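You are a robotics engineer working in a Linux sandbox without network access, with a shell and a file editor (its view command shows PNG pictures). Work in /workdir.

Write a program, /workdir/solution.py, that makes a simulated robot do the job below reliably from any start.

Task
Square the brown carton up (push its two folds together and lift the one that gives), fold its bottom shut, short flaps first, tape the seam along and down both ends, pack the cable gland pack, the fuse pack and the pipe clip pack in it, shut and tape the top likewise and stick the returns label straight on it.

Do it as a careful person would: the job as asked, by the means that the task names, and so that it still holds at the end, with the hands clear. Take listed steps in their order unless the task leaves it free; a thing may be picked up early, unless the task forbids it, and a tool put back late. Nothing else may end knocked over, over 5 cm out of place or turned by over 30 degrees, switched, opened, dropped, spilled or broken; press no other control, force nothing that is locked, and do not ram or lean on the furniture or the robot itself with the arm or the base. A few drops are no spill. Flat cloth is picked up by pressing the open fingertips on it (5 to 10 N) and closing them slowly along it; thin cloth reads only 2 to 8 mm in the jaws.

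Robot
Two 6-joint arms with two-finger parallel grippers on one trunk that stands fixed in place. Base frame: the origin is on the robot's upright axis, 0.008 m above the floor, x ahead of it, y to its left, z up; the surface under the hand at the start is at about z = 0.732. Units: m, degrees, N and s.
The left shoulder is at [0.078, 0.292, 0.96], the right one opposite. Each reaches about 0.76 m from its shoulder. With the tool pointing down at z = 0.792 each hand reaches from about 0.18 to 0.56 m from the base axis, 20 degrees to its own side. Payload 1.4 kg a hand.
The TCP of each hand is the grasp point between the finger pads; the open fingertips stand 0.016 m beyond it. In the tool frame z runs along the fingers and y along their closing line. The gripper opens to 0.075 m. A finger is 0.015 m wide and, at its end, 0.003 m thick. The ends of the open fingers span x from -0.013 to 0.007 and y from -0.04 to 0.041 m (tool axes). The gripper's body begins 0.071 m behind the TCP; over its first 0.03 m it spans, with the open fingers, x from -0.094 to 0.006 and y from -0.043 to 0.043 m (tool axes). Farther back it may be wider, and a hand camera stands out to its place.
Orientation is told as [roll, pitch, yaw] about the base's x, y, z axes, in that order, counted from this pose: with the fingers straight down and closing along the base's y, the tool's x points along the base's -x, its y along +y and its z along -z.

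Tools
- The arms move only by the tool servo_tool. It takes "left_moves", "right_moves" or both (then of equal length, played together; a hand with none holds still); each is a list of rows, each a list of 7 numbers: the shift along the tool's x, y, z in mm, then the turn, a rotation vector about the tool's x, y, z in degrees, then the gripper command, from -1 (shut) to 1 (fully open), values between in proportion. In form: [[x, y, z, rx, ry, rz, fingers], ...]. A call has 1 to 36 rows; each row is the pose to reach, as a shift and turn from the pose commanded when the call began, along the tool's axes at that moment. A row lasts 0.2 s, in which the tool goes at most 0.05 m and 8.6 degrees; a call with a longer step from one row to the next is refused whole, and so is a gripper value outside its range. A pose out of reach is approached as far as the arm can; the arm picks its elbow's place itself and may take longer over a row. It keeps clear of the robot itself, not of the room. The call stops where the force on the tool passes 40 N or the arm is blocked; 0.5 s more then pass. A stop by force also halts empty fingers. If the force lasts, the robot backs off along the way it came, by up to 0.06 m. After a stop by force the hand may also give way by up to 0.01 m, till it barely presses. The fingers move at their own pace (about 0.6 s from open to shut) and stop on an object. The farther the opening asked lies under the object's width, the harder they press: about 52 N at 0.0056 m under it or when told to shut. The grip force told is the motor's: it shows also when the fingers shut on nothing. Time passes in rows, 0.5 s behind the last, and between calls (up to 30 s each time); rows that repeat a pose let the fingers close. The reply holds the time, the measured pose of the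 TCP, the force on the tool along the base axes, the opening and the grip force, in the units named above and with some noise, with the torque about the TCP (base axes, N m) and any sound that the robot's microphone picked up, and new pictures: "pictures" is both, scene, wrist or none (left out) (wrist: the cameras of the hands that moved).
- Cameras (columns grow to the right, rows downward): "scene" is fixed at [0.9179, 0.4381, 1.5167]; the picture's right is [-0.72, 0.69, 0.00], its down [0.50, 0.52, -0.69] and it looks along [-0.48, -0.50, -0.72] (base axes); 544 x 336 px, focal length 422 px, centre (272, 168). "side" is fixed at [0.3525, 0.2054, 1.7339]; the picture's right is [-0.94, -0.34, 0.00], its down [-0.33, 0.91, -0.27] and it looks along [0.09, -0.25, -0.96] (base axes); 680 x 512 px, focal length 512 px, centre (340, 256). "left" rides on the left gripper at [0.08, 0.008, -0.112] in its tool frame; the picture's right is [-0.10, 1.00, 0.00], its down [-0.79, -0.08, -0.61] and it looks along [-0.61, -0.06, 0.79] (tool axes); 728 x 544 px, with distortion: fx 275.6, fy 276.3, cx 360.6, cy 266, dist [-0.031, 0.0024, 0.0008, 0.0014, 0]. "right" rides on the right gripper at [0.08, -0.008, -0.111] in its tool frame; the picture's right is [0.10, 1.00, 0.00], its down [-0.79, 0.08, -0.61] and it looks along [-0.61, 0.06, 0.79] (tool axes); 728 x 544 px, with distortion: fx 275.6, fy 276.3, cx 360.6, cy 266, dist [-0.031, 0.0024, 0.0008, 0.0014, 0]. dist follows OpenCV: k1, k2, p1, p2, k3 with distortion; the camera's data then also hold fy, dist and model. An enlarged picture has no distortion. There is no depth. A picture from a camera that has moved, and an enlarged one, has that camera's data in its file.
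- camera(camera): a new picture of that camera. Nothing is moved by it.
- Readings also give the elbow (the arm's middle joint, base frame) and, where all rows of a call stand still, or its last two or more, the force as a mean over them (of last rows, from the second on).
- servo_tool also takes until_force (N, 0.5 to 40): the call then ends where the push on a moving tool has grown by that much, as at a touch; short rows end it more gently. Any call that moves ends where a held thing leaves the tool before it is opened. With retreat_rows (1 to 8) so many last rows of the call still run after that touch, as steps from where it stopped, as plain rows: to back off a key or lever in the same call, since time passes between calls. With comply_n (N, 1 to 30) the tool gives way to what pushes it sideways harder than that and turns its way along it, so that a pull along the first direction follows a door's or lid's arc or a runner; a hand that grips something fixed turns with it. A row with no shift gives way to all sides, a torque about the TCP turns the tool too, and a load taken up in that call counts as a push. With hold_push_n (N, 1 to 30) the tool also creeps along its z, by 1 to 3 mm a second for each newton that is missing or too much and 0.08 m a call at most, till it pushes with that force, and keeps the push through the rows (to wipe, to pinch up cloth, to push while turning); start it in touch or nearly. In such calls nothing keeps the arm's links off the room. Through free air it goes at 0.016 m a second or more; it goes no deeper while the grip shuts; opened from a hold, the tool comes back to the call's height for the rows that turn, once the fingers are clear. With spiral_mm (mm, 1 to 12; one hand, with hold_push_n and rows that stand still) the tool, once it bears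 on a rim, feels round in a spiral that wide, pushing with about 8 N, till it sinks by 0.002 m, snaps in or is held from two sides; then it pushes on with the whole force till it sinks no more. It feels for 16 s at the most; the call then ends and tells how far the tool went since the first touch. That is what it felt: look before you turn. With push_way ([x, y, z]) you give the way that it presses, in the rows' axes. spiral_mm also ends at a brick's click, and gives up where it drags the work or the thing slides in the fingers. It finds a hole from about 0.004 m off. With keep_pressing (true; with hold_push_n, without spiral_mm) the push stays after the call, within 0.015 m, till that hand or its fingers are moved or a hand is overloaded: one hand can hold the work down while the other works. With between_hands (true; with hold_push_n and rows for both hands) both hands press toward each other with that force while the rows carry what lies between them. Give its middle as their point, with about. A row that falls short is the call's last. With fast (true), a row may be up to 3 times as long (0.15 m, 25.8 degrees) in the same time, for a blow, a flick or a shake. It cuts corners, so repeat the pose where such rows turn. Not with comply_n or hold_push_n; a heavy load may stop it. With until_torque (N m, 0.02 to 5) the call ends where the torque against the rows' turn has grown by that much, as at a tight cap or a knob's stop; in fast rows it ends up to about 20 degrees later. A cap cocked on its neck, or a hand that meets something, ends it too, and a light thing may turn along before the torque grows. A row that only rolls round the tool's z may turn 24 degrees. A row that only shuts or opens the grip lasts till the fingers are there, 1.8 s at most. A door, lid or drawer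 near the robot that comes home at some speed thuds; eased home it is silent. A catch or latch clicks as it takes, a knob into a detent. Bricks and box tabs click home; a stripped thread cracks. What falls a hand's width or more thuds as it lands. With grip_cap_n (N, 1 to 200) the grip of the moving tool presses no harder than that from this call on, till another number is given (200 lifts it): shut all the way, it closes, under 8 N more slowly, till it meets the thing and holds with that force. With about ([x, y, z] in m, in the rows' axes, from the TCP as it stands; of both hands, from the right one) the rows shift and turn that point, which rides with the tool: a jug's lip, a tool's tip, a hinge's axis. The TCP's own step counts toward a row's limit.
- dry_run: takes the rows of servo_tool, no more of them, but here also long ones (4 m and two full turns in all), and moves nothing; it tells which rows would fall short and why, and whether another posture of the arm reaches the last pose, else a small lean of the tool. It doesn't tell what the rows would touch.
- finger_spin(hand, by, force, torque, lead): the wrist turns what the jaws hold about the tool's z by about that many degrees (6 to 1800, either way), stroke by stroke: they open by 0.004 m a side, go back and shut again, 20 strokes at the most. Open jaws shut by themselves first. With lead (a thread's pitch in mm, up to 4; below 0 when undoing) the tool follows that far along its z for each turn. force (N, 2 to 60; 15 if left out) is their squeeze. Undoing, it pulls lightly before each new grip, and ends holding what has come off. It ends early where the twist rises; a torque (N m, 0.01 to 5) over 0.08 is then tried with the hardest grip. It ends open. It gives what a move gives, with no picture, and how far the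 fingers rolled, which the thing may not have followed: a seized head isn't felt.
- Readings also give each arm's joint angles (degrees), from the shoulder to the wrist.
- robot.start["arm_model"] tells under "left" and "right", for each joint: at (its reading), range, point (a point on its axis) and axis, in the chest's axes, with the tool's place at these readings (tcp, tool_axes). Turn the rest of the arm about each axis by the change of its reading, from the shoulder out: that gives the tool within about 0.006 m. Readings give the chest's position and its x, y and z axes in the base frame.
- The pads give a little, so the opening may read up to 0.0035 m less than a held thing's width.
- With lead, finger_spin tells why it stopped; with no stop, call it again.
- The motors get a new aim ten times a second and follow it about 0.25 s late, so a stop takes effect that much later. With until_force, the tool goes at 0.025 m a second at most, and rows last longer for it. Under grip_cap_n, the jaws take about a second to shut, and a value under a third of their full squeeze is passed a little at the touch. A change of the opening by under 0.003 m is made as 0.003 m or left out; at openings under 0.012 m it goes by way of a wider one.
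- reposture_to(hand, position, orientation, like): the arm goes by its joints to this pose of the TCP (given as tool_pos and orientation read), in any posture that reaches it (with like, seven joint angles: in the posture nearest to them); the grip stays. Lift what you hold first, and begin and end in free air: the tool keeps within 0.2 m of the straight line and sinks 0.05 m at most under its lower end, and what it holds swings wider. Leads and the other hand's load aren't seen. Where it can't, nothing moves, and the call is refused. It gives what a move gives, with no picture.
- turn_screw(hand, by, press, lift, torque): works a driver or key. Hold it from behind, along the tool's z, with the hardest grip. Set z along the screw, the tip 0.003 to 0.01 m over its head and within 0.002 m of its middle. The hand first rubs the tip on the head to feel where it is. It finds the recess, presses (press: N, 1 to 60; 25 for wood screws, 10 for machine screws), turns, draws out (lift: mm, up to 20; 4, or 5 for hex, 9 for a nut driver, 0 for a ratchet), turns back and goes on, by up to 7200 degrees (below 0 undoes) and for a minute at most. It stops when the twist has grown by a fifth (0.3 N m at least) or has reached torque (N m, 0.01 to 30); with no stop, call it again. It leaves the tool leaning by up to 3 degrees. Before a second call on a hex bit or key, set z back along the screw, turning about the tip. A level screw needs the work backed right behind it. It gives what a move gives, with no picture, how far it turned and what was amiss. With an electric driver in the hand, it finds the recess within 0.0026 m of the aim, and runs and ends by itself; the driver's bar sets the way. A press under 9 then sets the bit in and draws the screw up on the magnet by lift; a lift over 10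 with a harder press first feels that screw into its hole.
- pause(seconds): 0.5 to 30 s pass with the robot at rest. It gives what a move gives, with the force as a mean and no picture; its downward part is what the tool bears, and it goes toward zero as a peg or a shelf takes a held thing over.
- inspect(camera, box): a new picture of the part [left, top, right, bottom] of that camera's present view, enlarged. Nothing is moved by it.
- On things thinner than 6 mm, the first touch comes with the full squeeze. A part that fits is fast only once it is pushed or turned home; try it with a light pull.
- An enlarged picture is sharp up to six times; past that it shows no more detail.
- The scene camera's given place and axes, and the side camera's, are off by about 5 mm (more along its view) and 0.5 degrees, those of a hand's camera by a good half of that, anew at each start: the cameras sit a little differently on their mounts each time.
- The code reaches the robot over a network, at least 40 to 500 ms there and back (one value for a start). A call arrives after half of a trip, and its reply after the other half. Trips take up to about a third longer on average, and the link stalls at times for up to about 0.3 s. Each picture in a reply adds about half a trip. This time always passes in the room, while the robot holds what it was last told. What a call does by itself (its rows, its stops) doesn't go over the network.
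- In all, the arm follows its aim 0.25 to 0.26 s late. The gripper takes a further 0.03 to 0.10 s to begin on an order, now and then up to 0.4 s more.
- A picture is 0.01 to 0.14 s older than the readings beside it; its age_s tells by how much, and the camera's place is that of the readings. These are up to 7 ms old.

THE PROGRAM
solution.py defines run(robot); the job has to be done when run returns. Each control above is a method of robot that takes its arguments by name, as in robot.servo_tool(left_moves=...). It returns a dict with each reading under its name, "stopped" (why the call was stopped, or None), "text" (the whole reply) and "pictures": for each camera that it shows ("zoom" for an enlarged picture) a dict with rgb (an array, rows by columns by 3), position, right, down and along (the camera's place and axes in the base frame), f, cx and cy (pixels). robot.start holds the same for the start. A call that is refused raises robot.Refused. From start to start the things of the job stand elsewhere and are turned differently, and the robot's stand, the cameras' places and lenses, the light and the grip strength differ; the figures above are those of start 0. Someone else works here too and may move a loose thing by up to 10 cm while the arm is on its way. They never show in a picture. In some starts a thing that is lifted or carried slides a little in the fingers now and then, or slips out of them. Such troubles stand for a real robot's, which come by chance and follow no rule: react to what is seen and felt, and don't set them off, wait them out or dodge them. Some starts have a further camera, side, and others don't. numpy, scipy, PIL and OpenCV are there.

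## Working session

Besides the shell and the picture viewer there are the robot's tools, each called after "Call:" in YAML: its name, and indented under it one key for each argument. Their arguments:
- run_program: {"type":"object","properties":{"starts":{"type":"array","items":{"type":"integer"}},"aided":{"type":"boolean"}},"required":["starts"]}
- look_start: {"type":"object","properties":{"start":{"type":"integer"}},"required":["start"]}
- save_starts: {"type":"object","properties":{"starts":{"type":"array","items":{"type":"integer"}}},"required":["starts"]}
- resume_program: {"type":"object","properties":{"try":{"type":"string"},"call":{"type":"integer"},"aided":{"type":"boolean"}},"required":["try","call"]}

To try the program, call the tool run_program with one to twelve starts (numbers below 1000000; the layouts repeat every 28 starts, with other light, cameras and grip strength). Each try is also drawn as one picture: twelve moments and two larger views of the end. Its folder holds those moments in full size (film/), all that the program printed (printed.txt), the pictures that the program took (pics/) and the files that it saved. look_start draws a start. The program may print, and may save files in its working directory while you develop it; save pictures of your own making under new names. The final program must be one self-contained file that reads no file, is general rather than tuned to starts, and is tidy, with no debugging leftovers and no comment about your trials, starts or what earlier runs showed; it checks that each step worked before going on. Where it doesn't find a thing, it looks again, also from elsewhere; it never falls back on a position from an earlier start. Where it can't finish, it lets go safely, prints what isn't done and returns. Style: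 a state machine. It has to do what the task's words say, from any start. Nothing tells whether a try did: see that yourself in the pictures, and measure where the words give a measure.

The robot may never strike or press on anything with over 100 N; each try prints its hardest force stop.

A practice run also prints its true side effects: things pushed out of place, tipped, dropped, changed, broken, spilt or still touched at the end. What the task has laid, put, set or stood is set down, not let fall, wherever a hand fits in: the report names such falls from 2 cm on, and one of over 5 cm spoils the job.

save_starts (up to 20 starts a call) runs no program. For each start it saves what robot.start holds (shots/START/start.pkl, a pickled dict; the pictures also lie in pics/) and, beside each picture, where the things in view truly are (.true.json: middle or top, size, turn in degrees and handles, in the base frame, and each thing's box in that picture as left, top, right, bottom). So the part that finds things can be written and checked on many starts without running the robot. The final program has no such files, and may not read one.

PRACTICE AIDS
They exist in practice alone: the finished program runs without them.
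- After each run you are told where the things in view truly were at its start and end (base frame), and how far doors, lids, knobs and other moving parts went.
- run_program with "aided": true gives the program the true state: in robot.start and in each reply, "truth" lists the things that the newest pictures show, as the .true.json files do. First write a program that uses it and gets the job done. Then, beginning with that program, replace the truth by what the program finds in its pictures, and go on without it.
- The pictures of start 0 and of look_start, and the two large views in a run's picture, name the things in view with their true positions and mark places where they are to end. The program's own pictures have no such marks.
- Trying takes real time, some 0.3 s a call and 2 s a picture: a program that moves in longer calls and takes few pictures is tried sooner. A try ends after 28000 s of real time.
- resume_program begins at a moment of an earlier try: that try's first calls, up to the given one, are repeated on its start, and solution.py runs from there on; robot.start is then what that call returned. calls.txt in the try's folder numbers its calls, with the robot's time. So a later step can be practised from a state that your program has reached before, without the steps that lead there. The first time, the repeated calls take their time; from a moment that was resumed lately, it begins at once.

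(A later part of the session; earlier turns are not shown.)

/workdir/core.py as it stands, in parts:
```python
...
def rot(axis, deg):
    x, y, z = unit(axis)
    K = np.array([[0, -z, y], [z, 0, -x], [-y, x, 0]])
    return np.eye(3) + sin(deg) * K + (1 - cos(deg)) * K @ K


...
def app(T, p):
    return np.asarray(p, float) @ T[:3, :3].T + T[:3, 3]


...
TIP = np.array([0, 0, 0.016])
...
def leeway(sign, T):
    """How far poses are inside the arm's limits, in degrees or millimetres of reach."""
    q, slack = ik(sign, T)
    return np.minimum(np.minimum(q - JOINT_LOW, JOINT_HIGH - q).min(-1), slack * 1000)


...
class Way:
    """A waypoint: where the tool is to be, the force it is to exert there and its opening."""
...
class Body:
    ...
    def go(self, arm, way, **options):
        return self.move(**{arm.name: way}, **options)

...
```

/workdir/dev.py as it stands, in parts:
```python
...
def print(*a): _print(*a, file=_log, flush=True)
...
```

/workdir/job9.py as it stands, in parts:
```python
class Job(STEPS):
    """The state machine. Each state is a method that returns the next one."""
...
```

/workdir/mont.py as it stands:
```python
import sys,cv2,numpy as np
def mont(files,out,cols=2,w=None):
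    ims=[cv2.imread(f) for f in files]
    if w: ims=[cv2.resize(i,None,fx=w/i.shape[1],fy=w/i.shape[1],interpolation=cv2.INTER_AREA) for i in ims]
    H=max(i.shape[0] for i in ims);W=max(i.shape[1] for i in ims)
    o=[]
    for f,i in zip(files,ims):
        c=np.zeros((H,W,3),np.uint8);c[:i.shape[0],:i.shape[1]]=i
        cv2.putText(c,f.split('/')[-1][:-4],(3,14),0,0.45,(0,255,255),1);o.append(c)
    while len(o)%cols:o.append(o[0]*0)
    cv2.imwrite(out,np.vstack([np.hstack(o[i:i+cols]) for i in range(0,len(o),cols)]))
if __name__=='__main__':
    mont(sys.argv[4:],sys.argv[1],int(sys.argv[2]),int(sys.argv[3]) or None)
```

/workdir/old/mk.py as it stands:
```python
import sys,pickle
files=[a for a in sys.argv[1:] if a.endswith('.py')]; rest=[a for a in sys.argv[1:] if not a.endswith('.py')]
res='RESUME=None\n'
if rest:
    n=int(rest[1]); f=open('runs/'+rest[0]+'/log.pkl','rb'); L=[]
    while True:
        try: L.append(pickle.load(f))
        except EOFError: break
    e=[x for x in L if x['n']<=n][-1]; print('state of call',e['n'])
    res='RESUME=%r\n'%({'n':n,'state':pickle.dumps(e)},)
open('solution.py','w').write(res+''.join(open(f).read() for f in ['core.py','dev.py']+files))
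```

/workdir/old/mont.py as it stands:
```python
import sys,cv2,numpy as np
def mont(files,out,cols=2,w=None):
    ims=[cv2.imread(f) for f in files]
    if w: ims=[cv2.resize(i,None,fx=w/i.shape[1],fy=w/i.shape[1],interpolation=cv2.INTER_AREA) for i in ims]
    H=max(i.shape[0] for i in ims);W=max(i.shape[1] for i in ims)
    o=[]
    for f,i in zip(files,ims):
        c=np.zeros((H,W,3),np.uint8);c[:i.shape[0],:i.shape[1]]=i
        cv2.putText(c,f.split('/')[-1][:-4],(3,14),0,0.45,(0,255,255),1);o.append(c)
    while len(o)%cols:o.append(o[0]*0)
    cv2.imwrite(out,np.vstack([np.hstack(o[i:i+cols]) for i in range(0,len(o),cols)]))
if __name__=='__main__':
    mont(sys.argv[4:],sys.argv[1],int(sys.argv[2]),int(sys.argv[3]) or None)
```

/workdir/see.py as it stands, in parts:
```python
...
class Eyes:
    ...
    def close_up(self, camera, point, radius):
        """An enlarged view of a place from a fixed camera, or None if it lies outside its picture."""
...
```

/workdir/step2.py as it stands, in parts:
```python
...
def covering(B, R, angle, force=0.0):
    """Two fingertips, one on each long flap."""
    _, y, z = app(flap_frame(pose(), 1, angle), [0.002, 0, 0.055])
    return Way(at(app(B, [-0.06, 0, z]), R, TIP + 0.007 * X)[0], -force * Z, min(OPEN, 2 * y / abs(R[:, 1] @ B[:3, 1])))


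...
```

Call:
resume_program:
  try: "076_start47"
  call: 211
  aided: true

```text
start 47: the program ran to its end; ended at 391 s after 8 calls; force stops 0; side effects: pk carton back bottom is still touched; pk carton front bottom is still touched; pk gun is still touched; picture: runs/081_start47/film.png
truly, at the start (base frame, m): brown carton middle [0.483, -0.108, 0.741], turned -93.0 degrees; cable gland pack middle [0.333, 0.147, 0.759], turned -81.0 degrees; brown carton inside top [0.438, -0.106, 0.818], turned -93.0 degrees; fuse pack middle [0.45, 0.123, 0.749], turned -141.0 degrees; pipe clip pack middle [0.387, 0.307, 0.758], turned -129.0 degrees; returns label middle [0.557, 0.201, 0.814], turned -91.0 degrees; brown carton left bottom flap middle [0.399, -0.069, 0.747], turned to 0.0 degrees (shut 90.0, open 0.0); brown carton front bottom flap middle [0.394, -0.104, 0.741], turned to 0.0 degrees (shut 90.0, open 0.0); brown carton back bottom flap middle [0.387, -0.254, 0.75], turned to 0.0 degrees (shut 90.0, open 0.0); brown carton left wall middle [0.484, -0.073, 0.747], turned to 2.0 degrees (shut 90.0, open 0.0); brown carton right bottom flap middle [0.389, -0.289, 0.744], turned to -0.0 degrees (shut 90.0, open 0.0); brown carton back wall middle [0.476, -0.258, 0.75], turned to 178.0 degrees (shut 90.0, open 0.0); brown carton right wall middle [0.474, -0.293, 0.744], turned to 2.0 degrees (shut 90.0, open 0.0); brown carton left top flap middle [0.569, -0.077, 0.747], turned to 0.0 degrees (shut 90.0, open 0.0); brown carton front top flap middle [0.571, -0.112, 0.741], turned to 0.0 degrees (shut 90.0, open 0.0); brown carton back top flap middle [0.565, -0.262, 0.75], turned to 0.0 degrees (shut 90.0, open 0.0)
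truly, at the end (base frame, m): brown carton middle [0.341, -0.157, 0.866], turned -45.0 degrees; cable gland pack middle [0.333, 0.147, 0.759], turned -81.0 degrees; brown carton inside top [0.395, -0.102, 0.91], turned -45.0 degrees; fuse pack middle [0.45, 0.123, 0.749], turned -141.0 degrees; pipe clip pack middle [0.387, 0.307, 0.758], turned -129.0 degrees; returns label middle [0.557, 0.201, 0.814], turned -91.0 degrees; brown carton back bottom flap middle [0.426, -0.079, 0.917], turned to 89.3 degrees (shut 90.0, open 0.0); brown carton front bottom flap middle [0.367, -0.13, 0.916], turned to 90.3 degrees (shut 90.0, open 0.0); brown carton left bottom flap middle [0.343, -0.054, 0.912], turned to 90.0 degrees (shut 90.0, open 0.0); blue tape gun middle [0.507, -0.229, 0.997], turned -107.0 degrees; brown carton right bottom flap middle [0.45, -0.155, 0.912], turned to 90.0 degrees (shut 90.0, open 0.0); brown carton back wall middle [0.453, -0.052, 0.866], turned to 92.3 degrees (shut 90.0, open 0.0); brown carton left wall middle [0.317, -0.026, 0.866], turned to 87.7 degrees (shut 90.0, open 0.0); brown carton right wall middle [0.476, -0.183, 0.866], turned to 87.7 degrees (shut 90.0, open 0.0); brown carton back top flap middle [0.452, -0.052, 0.777], turned to 0.9 degrees (shut 90.0, open 0.0); brown carton front top flap middle [0.341, -0.157, 0.777], turned to 1.0 degrees (shut 90.0, open 0.0)
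truly, parts that move: brown carton left bottom flap turns from 90 (shut) to 0 (open) degrees: 0 at the start, 0 to 90 on the way, 90 at the end; brown carton front bottom flap turns from 90 (shut) to 0 (open) degrees: 0 at the start, 0 to 90.3 on the way, 90.3 at the end; brown carton back bottom flap turns from 90 (shut) to 0 (open) degrees: 0 at the start, 0 to 90.3 on the way, 89.3 at the end; brown carton left wall turns from 90 (shut) to 0 (open) degrees: 2 at the start, 2 to 87.7 on the way, 87.7 at the end; brown carton right bottom flap turns from 90 (shut) to 0 (open) degrees: -0 at the start, -0 to 90 on the way, 90 at the end; brown carton back wall turns from 90 (shut) to 0 (open) degrees: 178 at the start, 92.3 to 178 on the way, 92.3 at the end; brown carton right wall turns from 90 (shut) to 0 (open) degrees: 2 at the start, 2 to 87.7 on the way, 87.7 at the end; brown carton left top flap turns from 90 (shut) to 0 (open) degrees: 0 at the start, 0 to 0 on the way, -0 at the end
```

```bash
cd /workdir && cat v/dry.txt | sed "s/'//g; s/, __init__//; s/<lambda>, //g" ; ./lg 081_47 211 593 e | cut -c1-6000
```

```text
~ 213 hold ('1,0,4', '0,3,0', '558,-276,1016') ('561,-276,1015', 89) | 214 roll l-6,6,-14 r-5,0,-5 w88 bb90 fb90 lb90 rb90 @434,-142,866 y-46 t90 | 215 l-6,6,-14 r0,0,-0 | 216 l-2,3,-12 r-1,2,2 | 217 l2,3,-11 r-7,11,1 @429,-134,866 y-45 | 218 l3,2,-11 r-8,12,1 | 219 l6,2,-11 r-49,33,-12 bb89 @397,-104,866 | !SETBACK 219 the roller is off the seam ['start_tape:1942', 'stick:1929', 'roll:1922'] | = end 219 26s wall 88 bbf=89 fbf=90 lbf=90 rbf=90 @397,-104,866 y-45 t90
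```

```bash
cd /workdir && cat v/dry.txt | sed "s/'//g; s/, __init__//; s/<lambda>, //g; s/press_label ok//" | tr '\n' '|'; cat > x1.py <<'E'
def tape(self):
    body, B, L = self.body, self.carton.B, self.left
    bx = B[:3, 0]; R0 = L.goal[:3, :3]; print('~', B[:3, :3].T @ R0[:, 2], L.gap)
    for d in (0, 12, 24, -15):
        R = rot(B[:3, 1], d) @ R0; w = covering(B, R, 90, 20); print('~ pitch', d, leeway(1, w.T))
        if leeway(1, w.T) < 3: continue
        body.go(L, w, speed=0.03); self.eyes.close_up('scene', app(L.T, TIP), 0.035)
        for f in (3, 6, 9, 0, -3, -6, -9, 0):
            body.go(L, Way(w.T, w.force + f * bx), rest=2)
Job.tape = tape
E
python3 mk.py 076_start47 tape x1.py
```

```text
resume 076_start47 211
```

Call:
resume_program:
  try: "076_start47"
  call: 211
  aided: true

```text
start 47: the program ran to its end; ended at 437 s after 42 calls; force stops 0; side effects: pk carton back bottom is still touched; pk carton front bottom is still touched; pk gun is still touched; picture: runs/082_start47/film.png
truly, at the start (base frame, m): brown carton middle [0.483, -0.108, 0.741], turned -93.0 degrees; cable gland pack middle [0.333, 0.147, 0.759], turned -81.0 degrees; brown carton inside top [0.438, -0.106, 0.818], turned -93.0 degrees; fuse pack middle [0.45, 0.123, 0.749], turned -141.0 degrees; pipe clip pack middle [0.387, 0.307, 0.758], turned -129.0 degrees; returns label middle [0.557, 0.201, 0.814], turned -91.0 degrees; brown carton left bottom flap middle [0.399, -0.069, 0.747], turned to 0.0 degrees (shut 90.0, open 0.0); brown carton front bottom flap middle [0.394, -0.104, 0.741], turned to 0.0 degrees (shut 90.0, open 0.0); brown carton back bottom flap middle [0.387, -0.254, 0.75], turned to 0.0 degrees (shut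 90.0, open 0.0); brown carton left wall middle [0.484, -0.073, 0.747], turned to 2.0 degrees (shut 90.0, open 0.0); brown carton right bottom flap middle [0.389, -0.289, 0.744], turned to -0.0 degrees (shut 90.0, open 0.0); brown carton back wall middle [0.476, -0.258, 0.75], turned to 178.0 degrees (shut 90.0, open 0.0); brown carton right wall middle [0.474, -0.293, 0.744], turned to 2.0 degrees (shut 90.0, open 0.0); brown carton left top flap middle [0.569, -0.077, 0.747], turned to 0.0 degrees (shut 90.0, open 0.0); brown carton front top flap middle [0.571, -0.112, 0.741], turned to 0.0 degrees (shut 90.0, open 0.0); brown carton back top flap middle [0.565, -0.262, 0.75], turned to 0.0 degrees (shut 90.0, open 0.0)
truly, at the end (base frame, m): brown carton middle [0.383, -0.199, 0.866], turned -47.0 degrees; cable gland pack middle [0.333, 0.147, 0.759], turned -81.0 degrees; brown carton inside top [0.44, -0.147, 0.91], turned -47.0 degrees; fuse pack middle [0.45, 0.123, 0.749], turned -141.0 degrees; pipe clip pack middle [0.387, 0.307, 0.758], turned -129.0 degrees; returns label middle [0.557, 0.201, 0.814], turned -91.0 degrees; brown carton left bottom flap middle [0.391, -0.095, 0.913], turned to 88.9 degrees (shut 90.0, open 0.0); blue tape gun middle [0.412, -0.543, 0.797], turned 38.0 degrees; brown carton left wall middle [0.366, -0.066, 0.866], turned to 88.0 degrees (shut 90.0, open 0.0); brown carton front bottom flap middle [0.409, -0.176, 0.933], turned to 64.3 degrees (shut 90.0, open 0.0); brown carton back bottom flap middle [0.473, -0.123, 0.929], turned to 70.2 degrees (shut 90.0, open 0.0); brown carton back wall middle [0.5, -0.098, 0.866], turned to 92.0 degrees (shut 90.0, open 0.0); brown carton left top flap middle [0.366, -0.066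, 0.781], turned to -0.0 degrees (shut 90.0, open 0.0); brown carton right bottom flap middle [0.492, -0.202, 0.913], turned to 89.1 degrees (shut 90.0, open 0.0); brown carton front top flap middle [0.384, -0.198, 0.777], turned to 0.9 degrees (shut 90.0, open 0.0); brown carton back top flap middle [0.5, -0.099, 0.777], turned to 0.2 degrees (shut 90.0, open 0.0)
truly, parts that move: brown carton left bottom flap turns from 90 (shut) to 0 (open) degrees: 0 at the start, 0 to 90 on the way, 88.9 at the end; brown carton front bottom flap turns from 90 (shut) to 0 (open) degrees: 0 at the start, 0 to 90.3 on the way, 64.3 at the end; brown carton back bottom flap turns from 90 (shut) to 0 (open) degrees: 0 at the start, 0 to 90.3 on the way, 70.2 at the end; brown carton left wall turns from 90 (shut) to 0 (open) degrees: 2 at the start, 2 to 88 on the way, 88 at the end; brown carton right bottom flap turns from 90 (shut) to 0 (open) degrees: -0 at the start, -0 to 90 on the way, 89.1 at the end; brown carton back wall turns from 90 (shut) to 0 (open) degrees: 178 at the start, 92 to 178 on the way, 92 at the end; brown carton right wall turns from 90 (shut) to 0 (open) degrees: 2 at the start, 2 to 87.7 on the way, 87.5 at the end; brown carton left top flap turns from 90 (shut) to 0 (open) degrees: 0 at the start, 0 to 0 on the way, -0 at the end
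```

```bash
cd /workdir && ./lg 082_47 211 593 eF | cut -c1-3000; python3 mont.py v/m.png 3 500 $(ls runs/082_start47/pics/*.png | tail -n +2)
```

```text
212 tape l-6,5,-13 F-1,2,-16 w88 bb90 fb90 lb90 rb90 @434,-142,866 y-46 t90 | 214 l-1,5,-12 F1,-1,-17 | 215 l8,2,-9 F2,-1,-17 bb89 | 216 l18,2,-7 F2,-2,-15 bb86 | 217 l-2,6,-12 F-1,1,-17 bb90 | 218 l-8,8,-15 F-2,2,-18 | 219 l-15,11,-18 F-4,3,-18 | 220 l-20,11,-17 F-5,4,-19 fb89 | 221 l-8,7,-15 F0,0,-18 fb90 | ~ pitch 12 60.085114325971816 | 222 l11,6,-11 F-3,2,-15 | 224 l19,3,-9 F-2,1,-15 | 225 l24,-1,-9 F0,1,-14 | 226 l33,-4,-7 F1,-1,-13 bb89 | 227 l15,6,-11 F-3,2,-15 bb90 | 228 l5,9,-11 F-4,3,-16 fb88 | 229 l-7,15,-15 F-4,3,-17 fb86 | 230 l-14,16,-15 F-6,5,-17 fb85 | 231 l5,5,-10 F-2,2,-16 fb88 | ~ pitch 24 48.181090653979794 | 232 l14,2,-7 F-2,2,-16 fb86 | 234 l16,3,-6 F0,-1,-16 | 235 l19,2,-5 F2,-3,-16 | 236 l27,-4,-5 F3,-3,-15 fb87 @442,-148,866 | 237 l22,-2,-8 F-3,3,-14 | 238 l21,-1,-9 F-5,5,-14 | 239 l19,0,-9 F-7,7,-14 @440,-147,867 | 240 l8,9,-9 F-8,7,-15 fb86 @430,-137,866 | 241 l12,8,-7 F-2,1,-16 | ~ pitch -15 49.35032906799556 | 242 l-12,5,-15 F1,-2,-19 bb86 fb90 | 244 l-11,4,-15 F4,-5,-20 | 245 l-10,4,-14 F5,-6,-20 | 246 l-8,3,-12 F7,-9,-20 | 247 l-12,4,-15 F1,-2,-20 @430,-138,866 | 248 l-12,4,-15 F0,0,-19 | 249 l-14,4,-16 F-2,2,-19 | !STOP 250 stopped in row 3 (left hand): the arm was blocked (hand on something outside); the commanded pose is now the measured one | 251 l0,0,0 F0,0,0 bb70 fb68 lb89 rb89 @438,-145,866 y-47 | !STOP 252 stopped in row 8 (left hand): the arm was blocked (hand on something outside); the commanded pose is now the measured one | 253 l0,0,0 F0,0,0 fb64 @442,-149,866 | = end 253 89s wall 88 bbf=70 fbf=64 lbf=89 rbf=89 @442,-149,866 y-47 t90
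```

View /workdir/v/m.png

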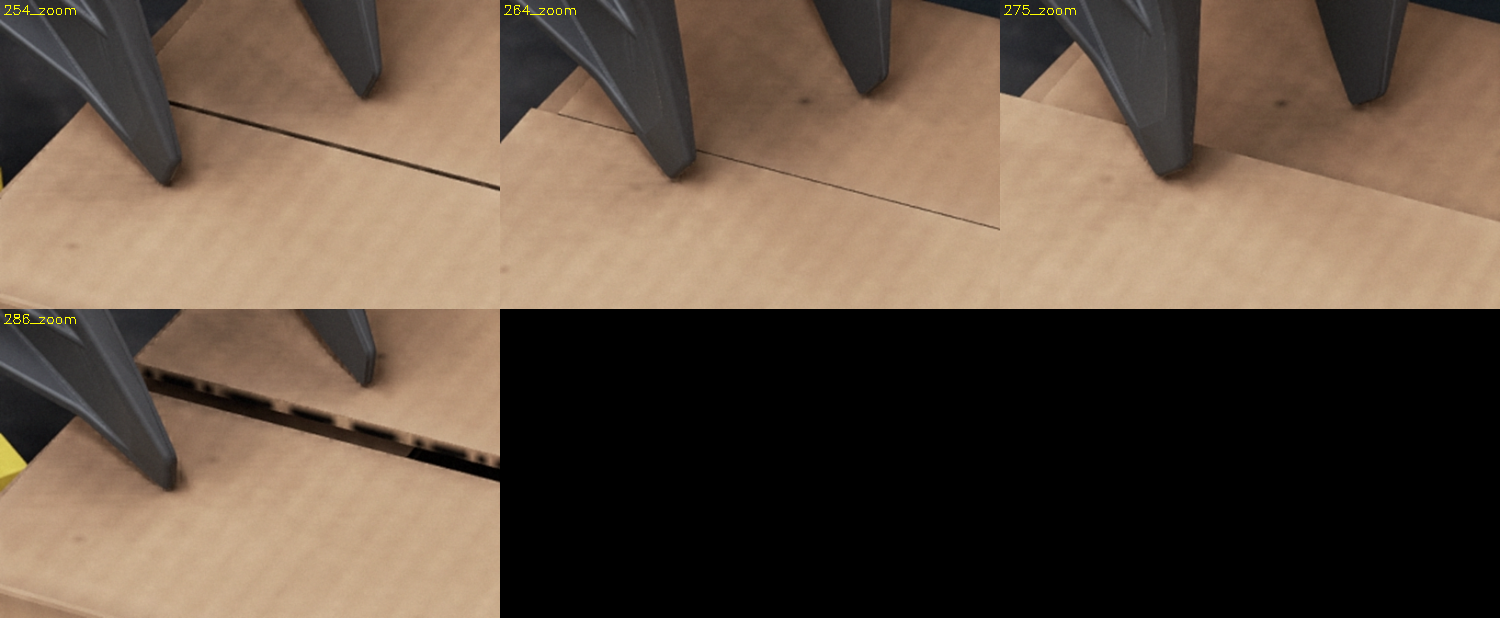

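```bash
cd /workdir && head -4 runs/082_start47/log.txt | cut -c1-200; cat v/dry.txt | sed "s/'//g; s/, __init__//; s/<lambda>, //g; s/press_label ok//" | tr '\n' '|'; grep -v "^ *$" runs/058_start22/log.txt | grep -i "wall\|flap" | cut -c1-120 | head -12; sed -n '/^def run/,$p' runs/058_start22/solution.py | cut -c1-200
```

```text
= 211 tape 1s wall 88 bbf=90 fbf=90 lbf=90 rbf=90 @434,-142,866 y-46 t90
~ [ 0.749 -0.435 -0.5  ] 0.0516
~ pitch 0 59.469219268626894
  212 tape l 380,-97,910 e -6,5,-13 F -1,2,-16 g 52 # wall 88 bbf=90 fbf=90 lbf=90 rbf=90 @434,-142,866 y-46 t90 
0  9s asidec slide2 reach(let_go r -2)|1  9s asidec slide2|2  10s asidec asidef slide2|3  9s asidep asidef slide2|4  9s asidec slide2|5  8s asidec slide2|6  6s |7  8s asidef slide2|8 fold_long_flaps SETBACK the left arm cannot reach [fold_long_flaps, plan_far_flap] 7s asidec slide2|9  7s slide2|10  7s asidec reach(let_go r -5) reach(travel r -2)|11  7s |12 fold_long_flaps SETBACK the left arm cannot reach [fold_long_flaps, plan_far_flap] 6s slide2 reach(let_go r -2)|13  9s asidef slide2 reach(let_go r -2)|14  8s asidec asidep slide2|15  7s |16  8s asidef slide2|17  7s slide2|18  7s asidef|19  6s |20  7s slide2|21 fold_long_flaps SETBACK the left arm cannot reach [fold_long_flaps, plan_far_flap] 5s slide2|22 fold_long_flaps SETBACK the left arm cannot reach [fold_long_flaps, plan_far_flap] 5s slide2|23  7s slide2|24  9s asidec asidef slide2 reach(let_go r -6) reach(travel r -3)|25  9s asidef slide2|26  7s slide2|27 arrange SETBACK the left arm cannot reach [arrange, put_aside, put_aside, fetch, plan_aside, plan_carry, rate_holds] 2s asidec|end [ 0.  0. -1.] shortwall z 9.0 d 1.5 F 1.1/10.3 d 2.1 F 2.5/10.4 d 2.7 F 3.9/10.3
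end [ 0.  0. -1.] longwall z 12.2 d 2.2 F 1.0/11.1 d 3.2 F 2.4/11.5 d 3.7 F 3.8/11.3
end [ 0.  0. -1.] shortflap z 9.1 d 1.3 F 0.8/11.3 d 2.4 F 2.1/11.8 d 2.9 F 3.5/12.1
-x26 [-0.4 -0.1 -0.9] shortwall z 9.7 d 1.7 F 1.0/8.4 d 2.2 F 2.1/8.6 d 2.5 F 3.7/8.9
-x26 [-0.4 -0.1 -0.9] longwall z 11.0 d 1.2 F -19.6/21.0 d 2.5 F -18.4/22.0 d 2.8 F -17.0/21.9
-x26 [-0.4 -0.1 -0.9] shortflap z 8.3 d 1.6 F -28.3/43.6 d 2.6 F -26.9/43.7 d 3.0 F -25.3/43.5
+x20 [ 0.3  0.  -0.9] shortwall z 9.9 d 1.1 F -8.8/-13.5 d 2.3 F -7.7/-14.4 d 17.3 F -11.4/-23.8
+x20 [ 0.3  0.  -0.9] longwall z 14.4 d 0.5 F -8.5/-7.5 d 1.2 F -7.1/-7.7 d 9.1 F -7.3/-10.3
+x20 [ 0.3  0.  -0.9] shortflap z 29.0 d -0.1 F 0.0/-0.0 d -0.1 F 0.0/-0.0 d -0.1 F 0.0/-0.0
side40 [ 0.1 -0.6 -0.8] shortwall z 8.3 d 0.8 F 2.1/6.8 d 1.9 F 3.5/7.4 d 13.0 F 3.5/6.6
side40 [ 0.1 -0.6 -0.8] longwall z 12.2 d 1.1 F 2.1/9.5 d 4.9 F 3.2/9.2 d 15.6 F 3.3/8.4
side40 [ 0.1 -0.6 -0.8] shortflap z 25.8 d 0.0 F 0.0/-0.0 d 0.0 F 0.0/-0.0 d 0.0 F 0.0/-0.0
def run(robot):
    b = Dev(robot); L, R = b.arms; C = flat_frame(b); cx, cy = C[:3, 0], C[:3, 1]
    P = at([app(C, [0.24, 0, u]) for u in (0.05, 0.008)], C[:3, :3] @ aim([-0.5, 0, -1], x=-Y))
    b.go(R, Way(P[0], gap=0.075)); b.go(R, [P[1], Way(P[1], -25 * Z)], speed=0.04)
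    for name, Rt in (('end', np.eye(3)), ('-x26', rot(Y, 26)), ('+x20', rot(Y, -20)), ('side40', rot(X, 40))):
        A = C[:3, :3] @ aim(-Z, x=-Y) @ Rt
        for pn, p in (('shortwall', (-0.03, -0.015)), ('longwall', (0.08, -0.015)), ('shortflap', (-0.03, -0.11))):
            P = at([app(C, [*p, u]) for u in (0.035, 0.008)], A)
            b.go(L, Way(P[0], gap=0)); b.go(L, [P[1], Way(P[1], -7 * Z)], speed=0.04)
            p0 = app(L.T, TIP); out = []
            for f in (1.5, 3, 4.5):
                b.go(L, Way(P[1], -7 * Z + f * cy), rest=5)
                out.append('d %.1f F %.1f/%.1f' % (1000 * (app(L.T, TIP) - p0) @ cy, L.push() @ cy, -L.push()[2]))
            print(name, A[:, 2].round(1), pn, 'z %.1f' % (1000 * (p0[2] - C[2, 3])), *out)
            b.go(L, [Way(P[1], -7 * Z), P[1], P[0]])
    b.angles()
```

```bash
cd /workdir && ls && wc -l *.py | tail -50
```

```text
cal.pkl
cal2.py
cal3.py
chk.py
core.py
dev.py
dry.py
drystub.py
job0.py
job1.py
job2.py
job3.py
job4.py
job5.py
job9.py
last.sh
lay.pkl
lay.py
ld.py
lg
log.pkl
log.txt
map1.py
map2.py
maps.py
mk.py
mont.py
old
p1.py
pics
plan.py
room.py
runs
see.py
shots
show.sh
solution.py
start0
step1.py
step2.py
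step3.py
step4.py
step5.py
sub.py
t.py
top.py
v
viz.py
x1.py
    34 cal2.py
    23 cal3.py
     7 chk.py
   460 core.py
   104 dev.py
    47 dry.py
     4 drystub.py
   222 job0.py
    81 job1.py
    76 job2.py
   106 job3.py
    68 job4.py
    39 job5.py
    16 job9.py
    22 lay.py
    27 ld.py
    17 map1.py
    17 map2.py
    15 maps.py
    18 mk.py
    13 mont.py
    97 p1.py
   148 plan.py
   222 room.py
   256 see.py
  2219 solution.py
   173 step1.py
    87 step2.py
    66 step3.py
    55 step4.py
    27 step5.py
    14 sub.py
    10 t.py
    22 top.py
    15 viz.py
    10 x1.py
  4837 total
```

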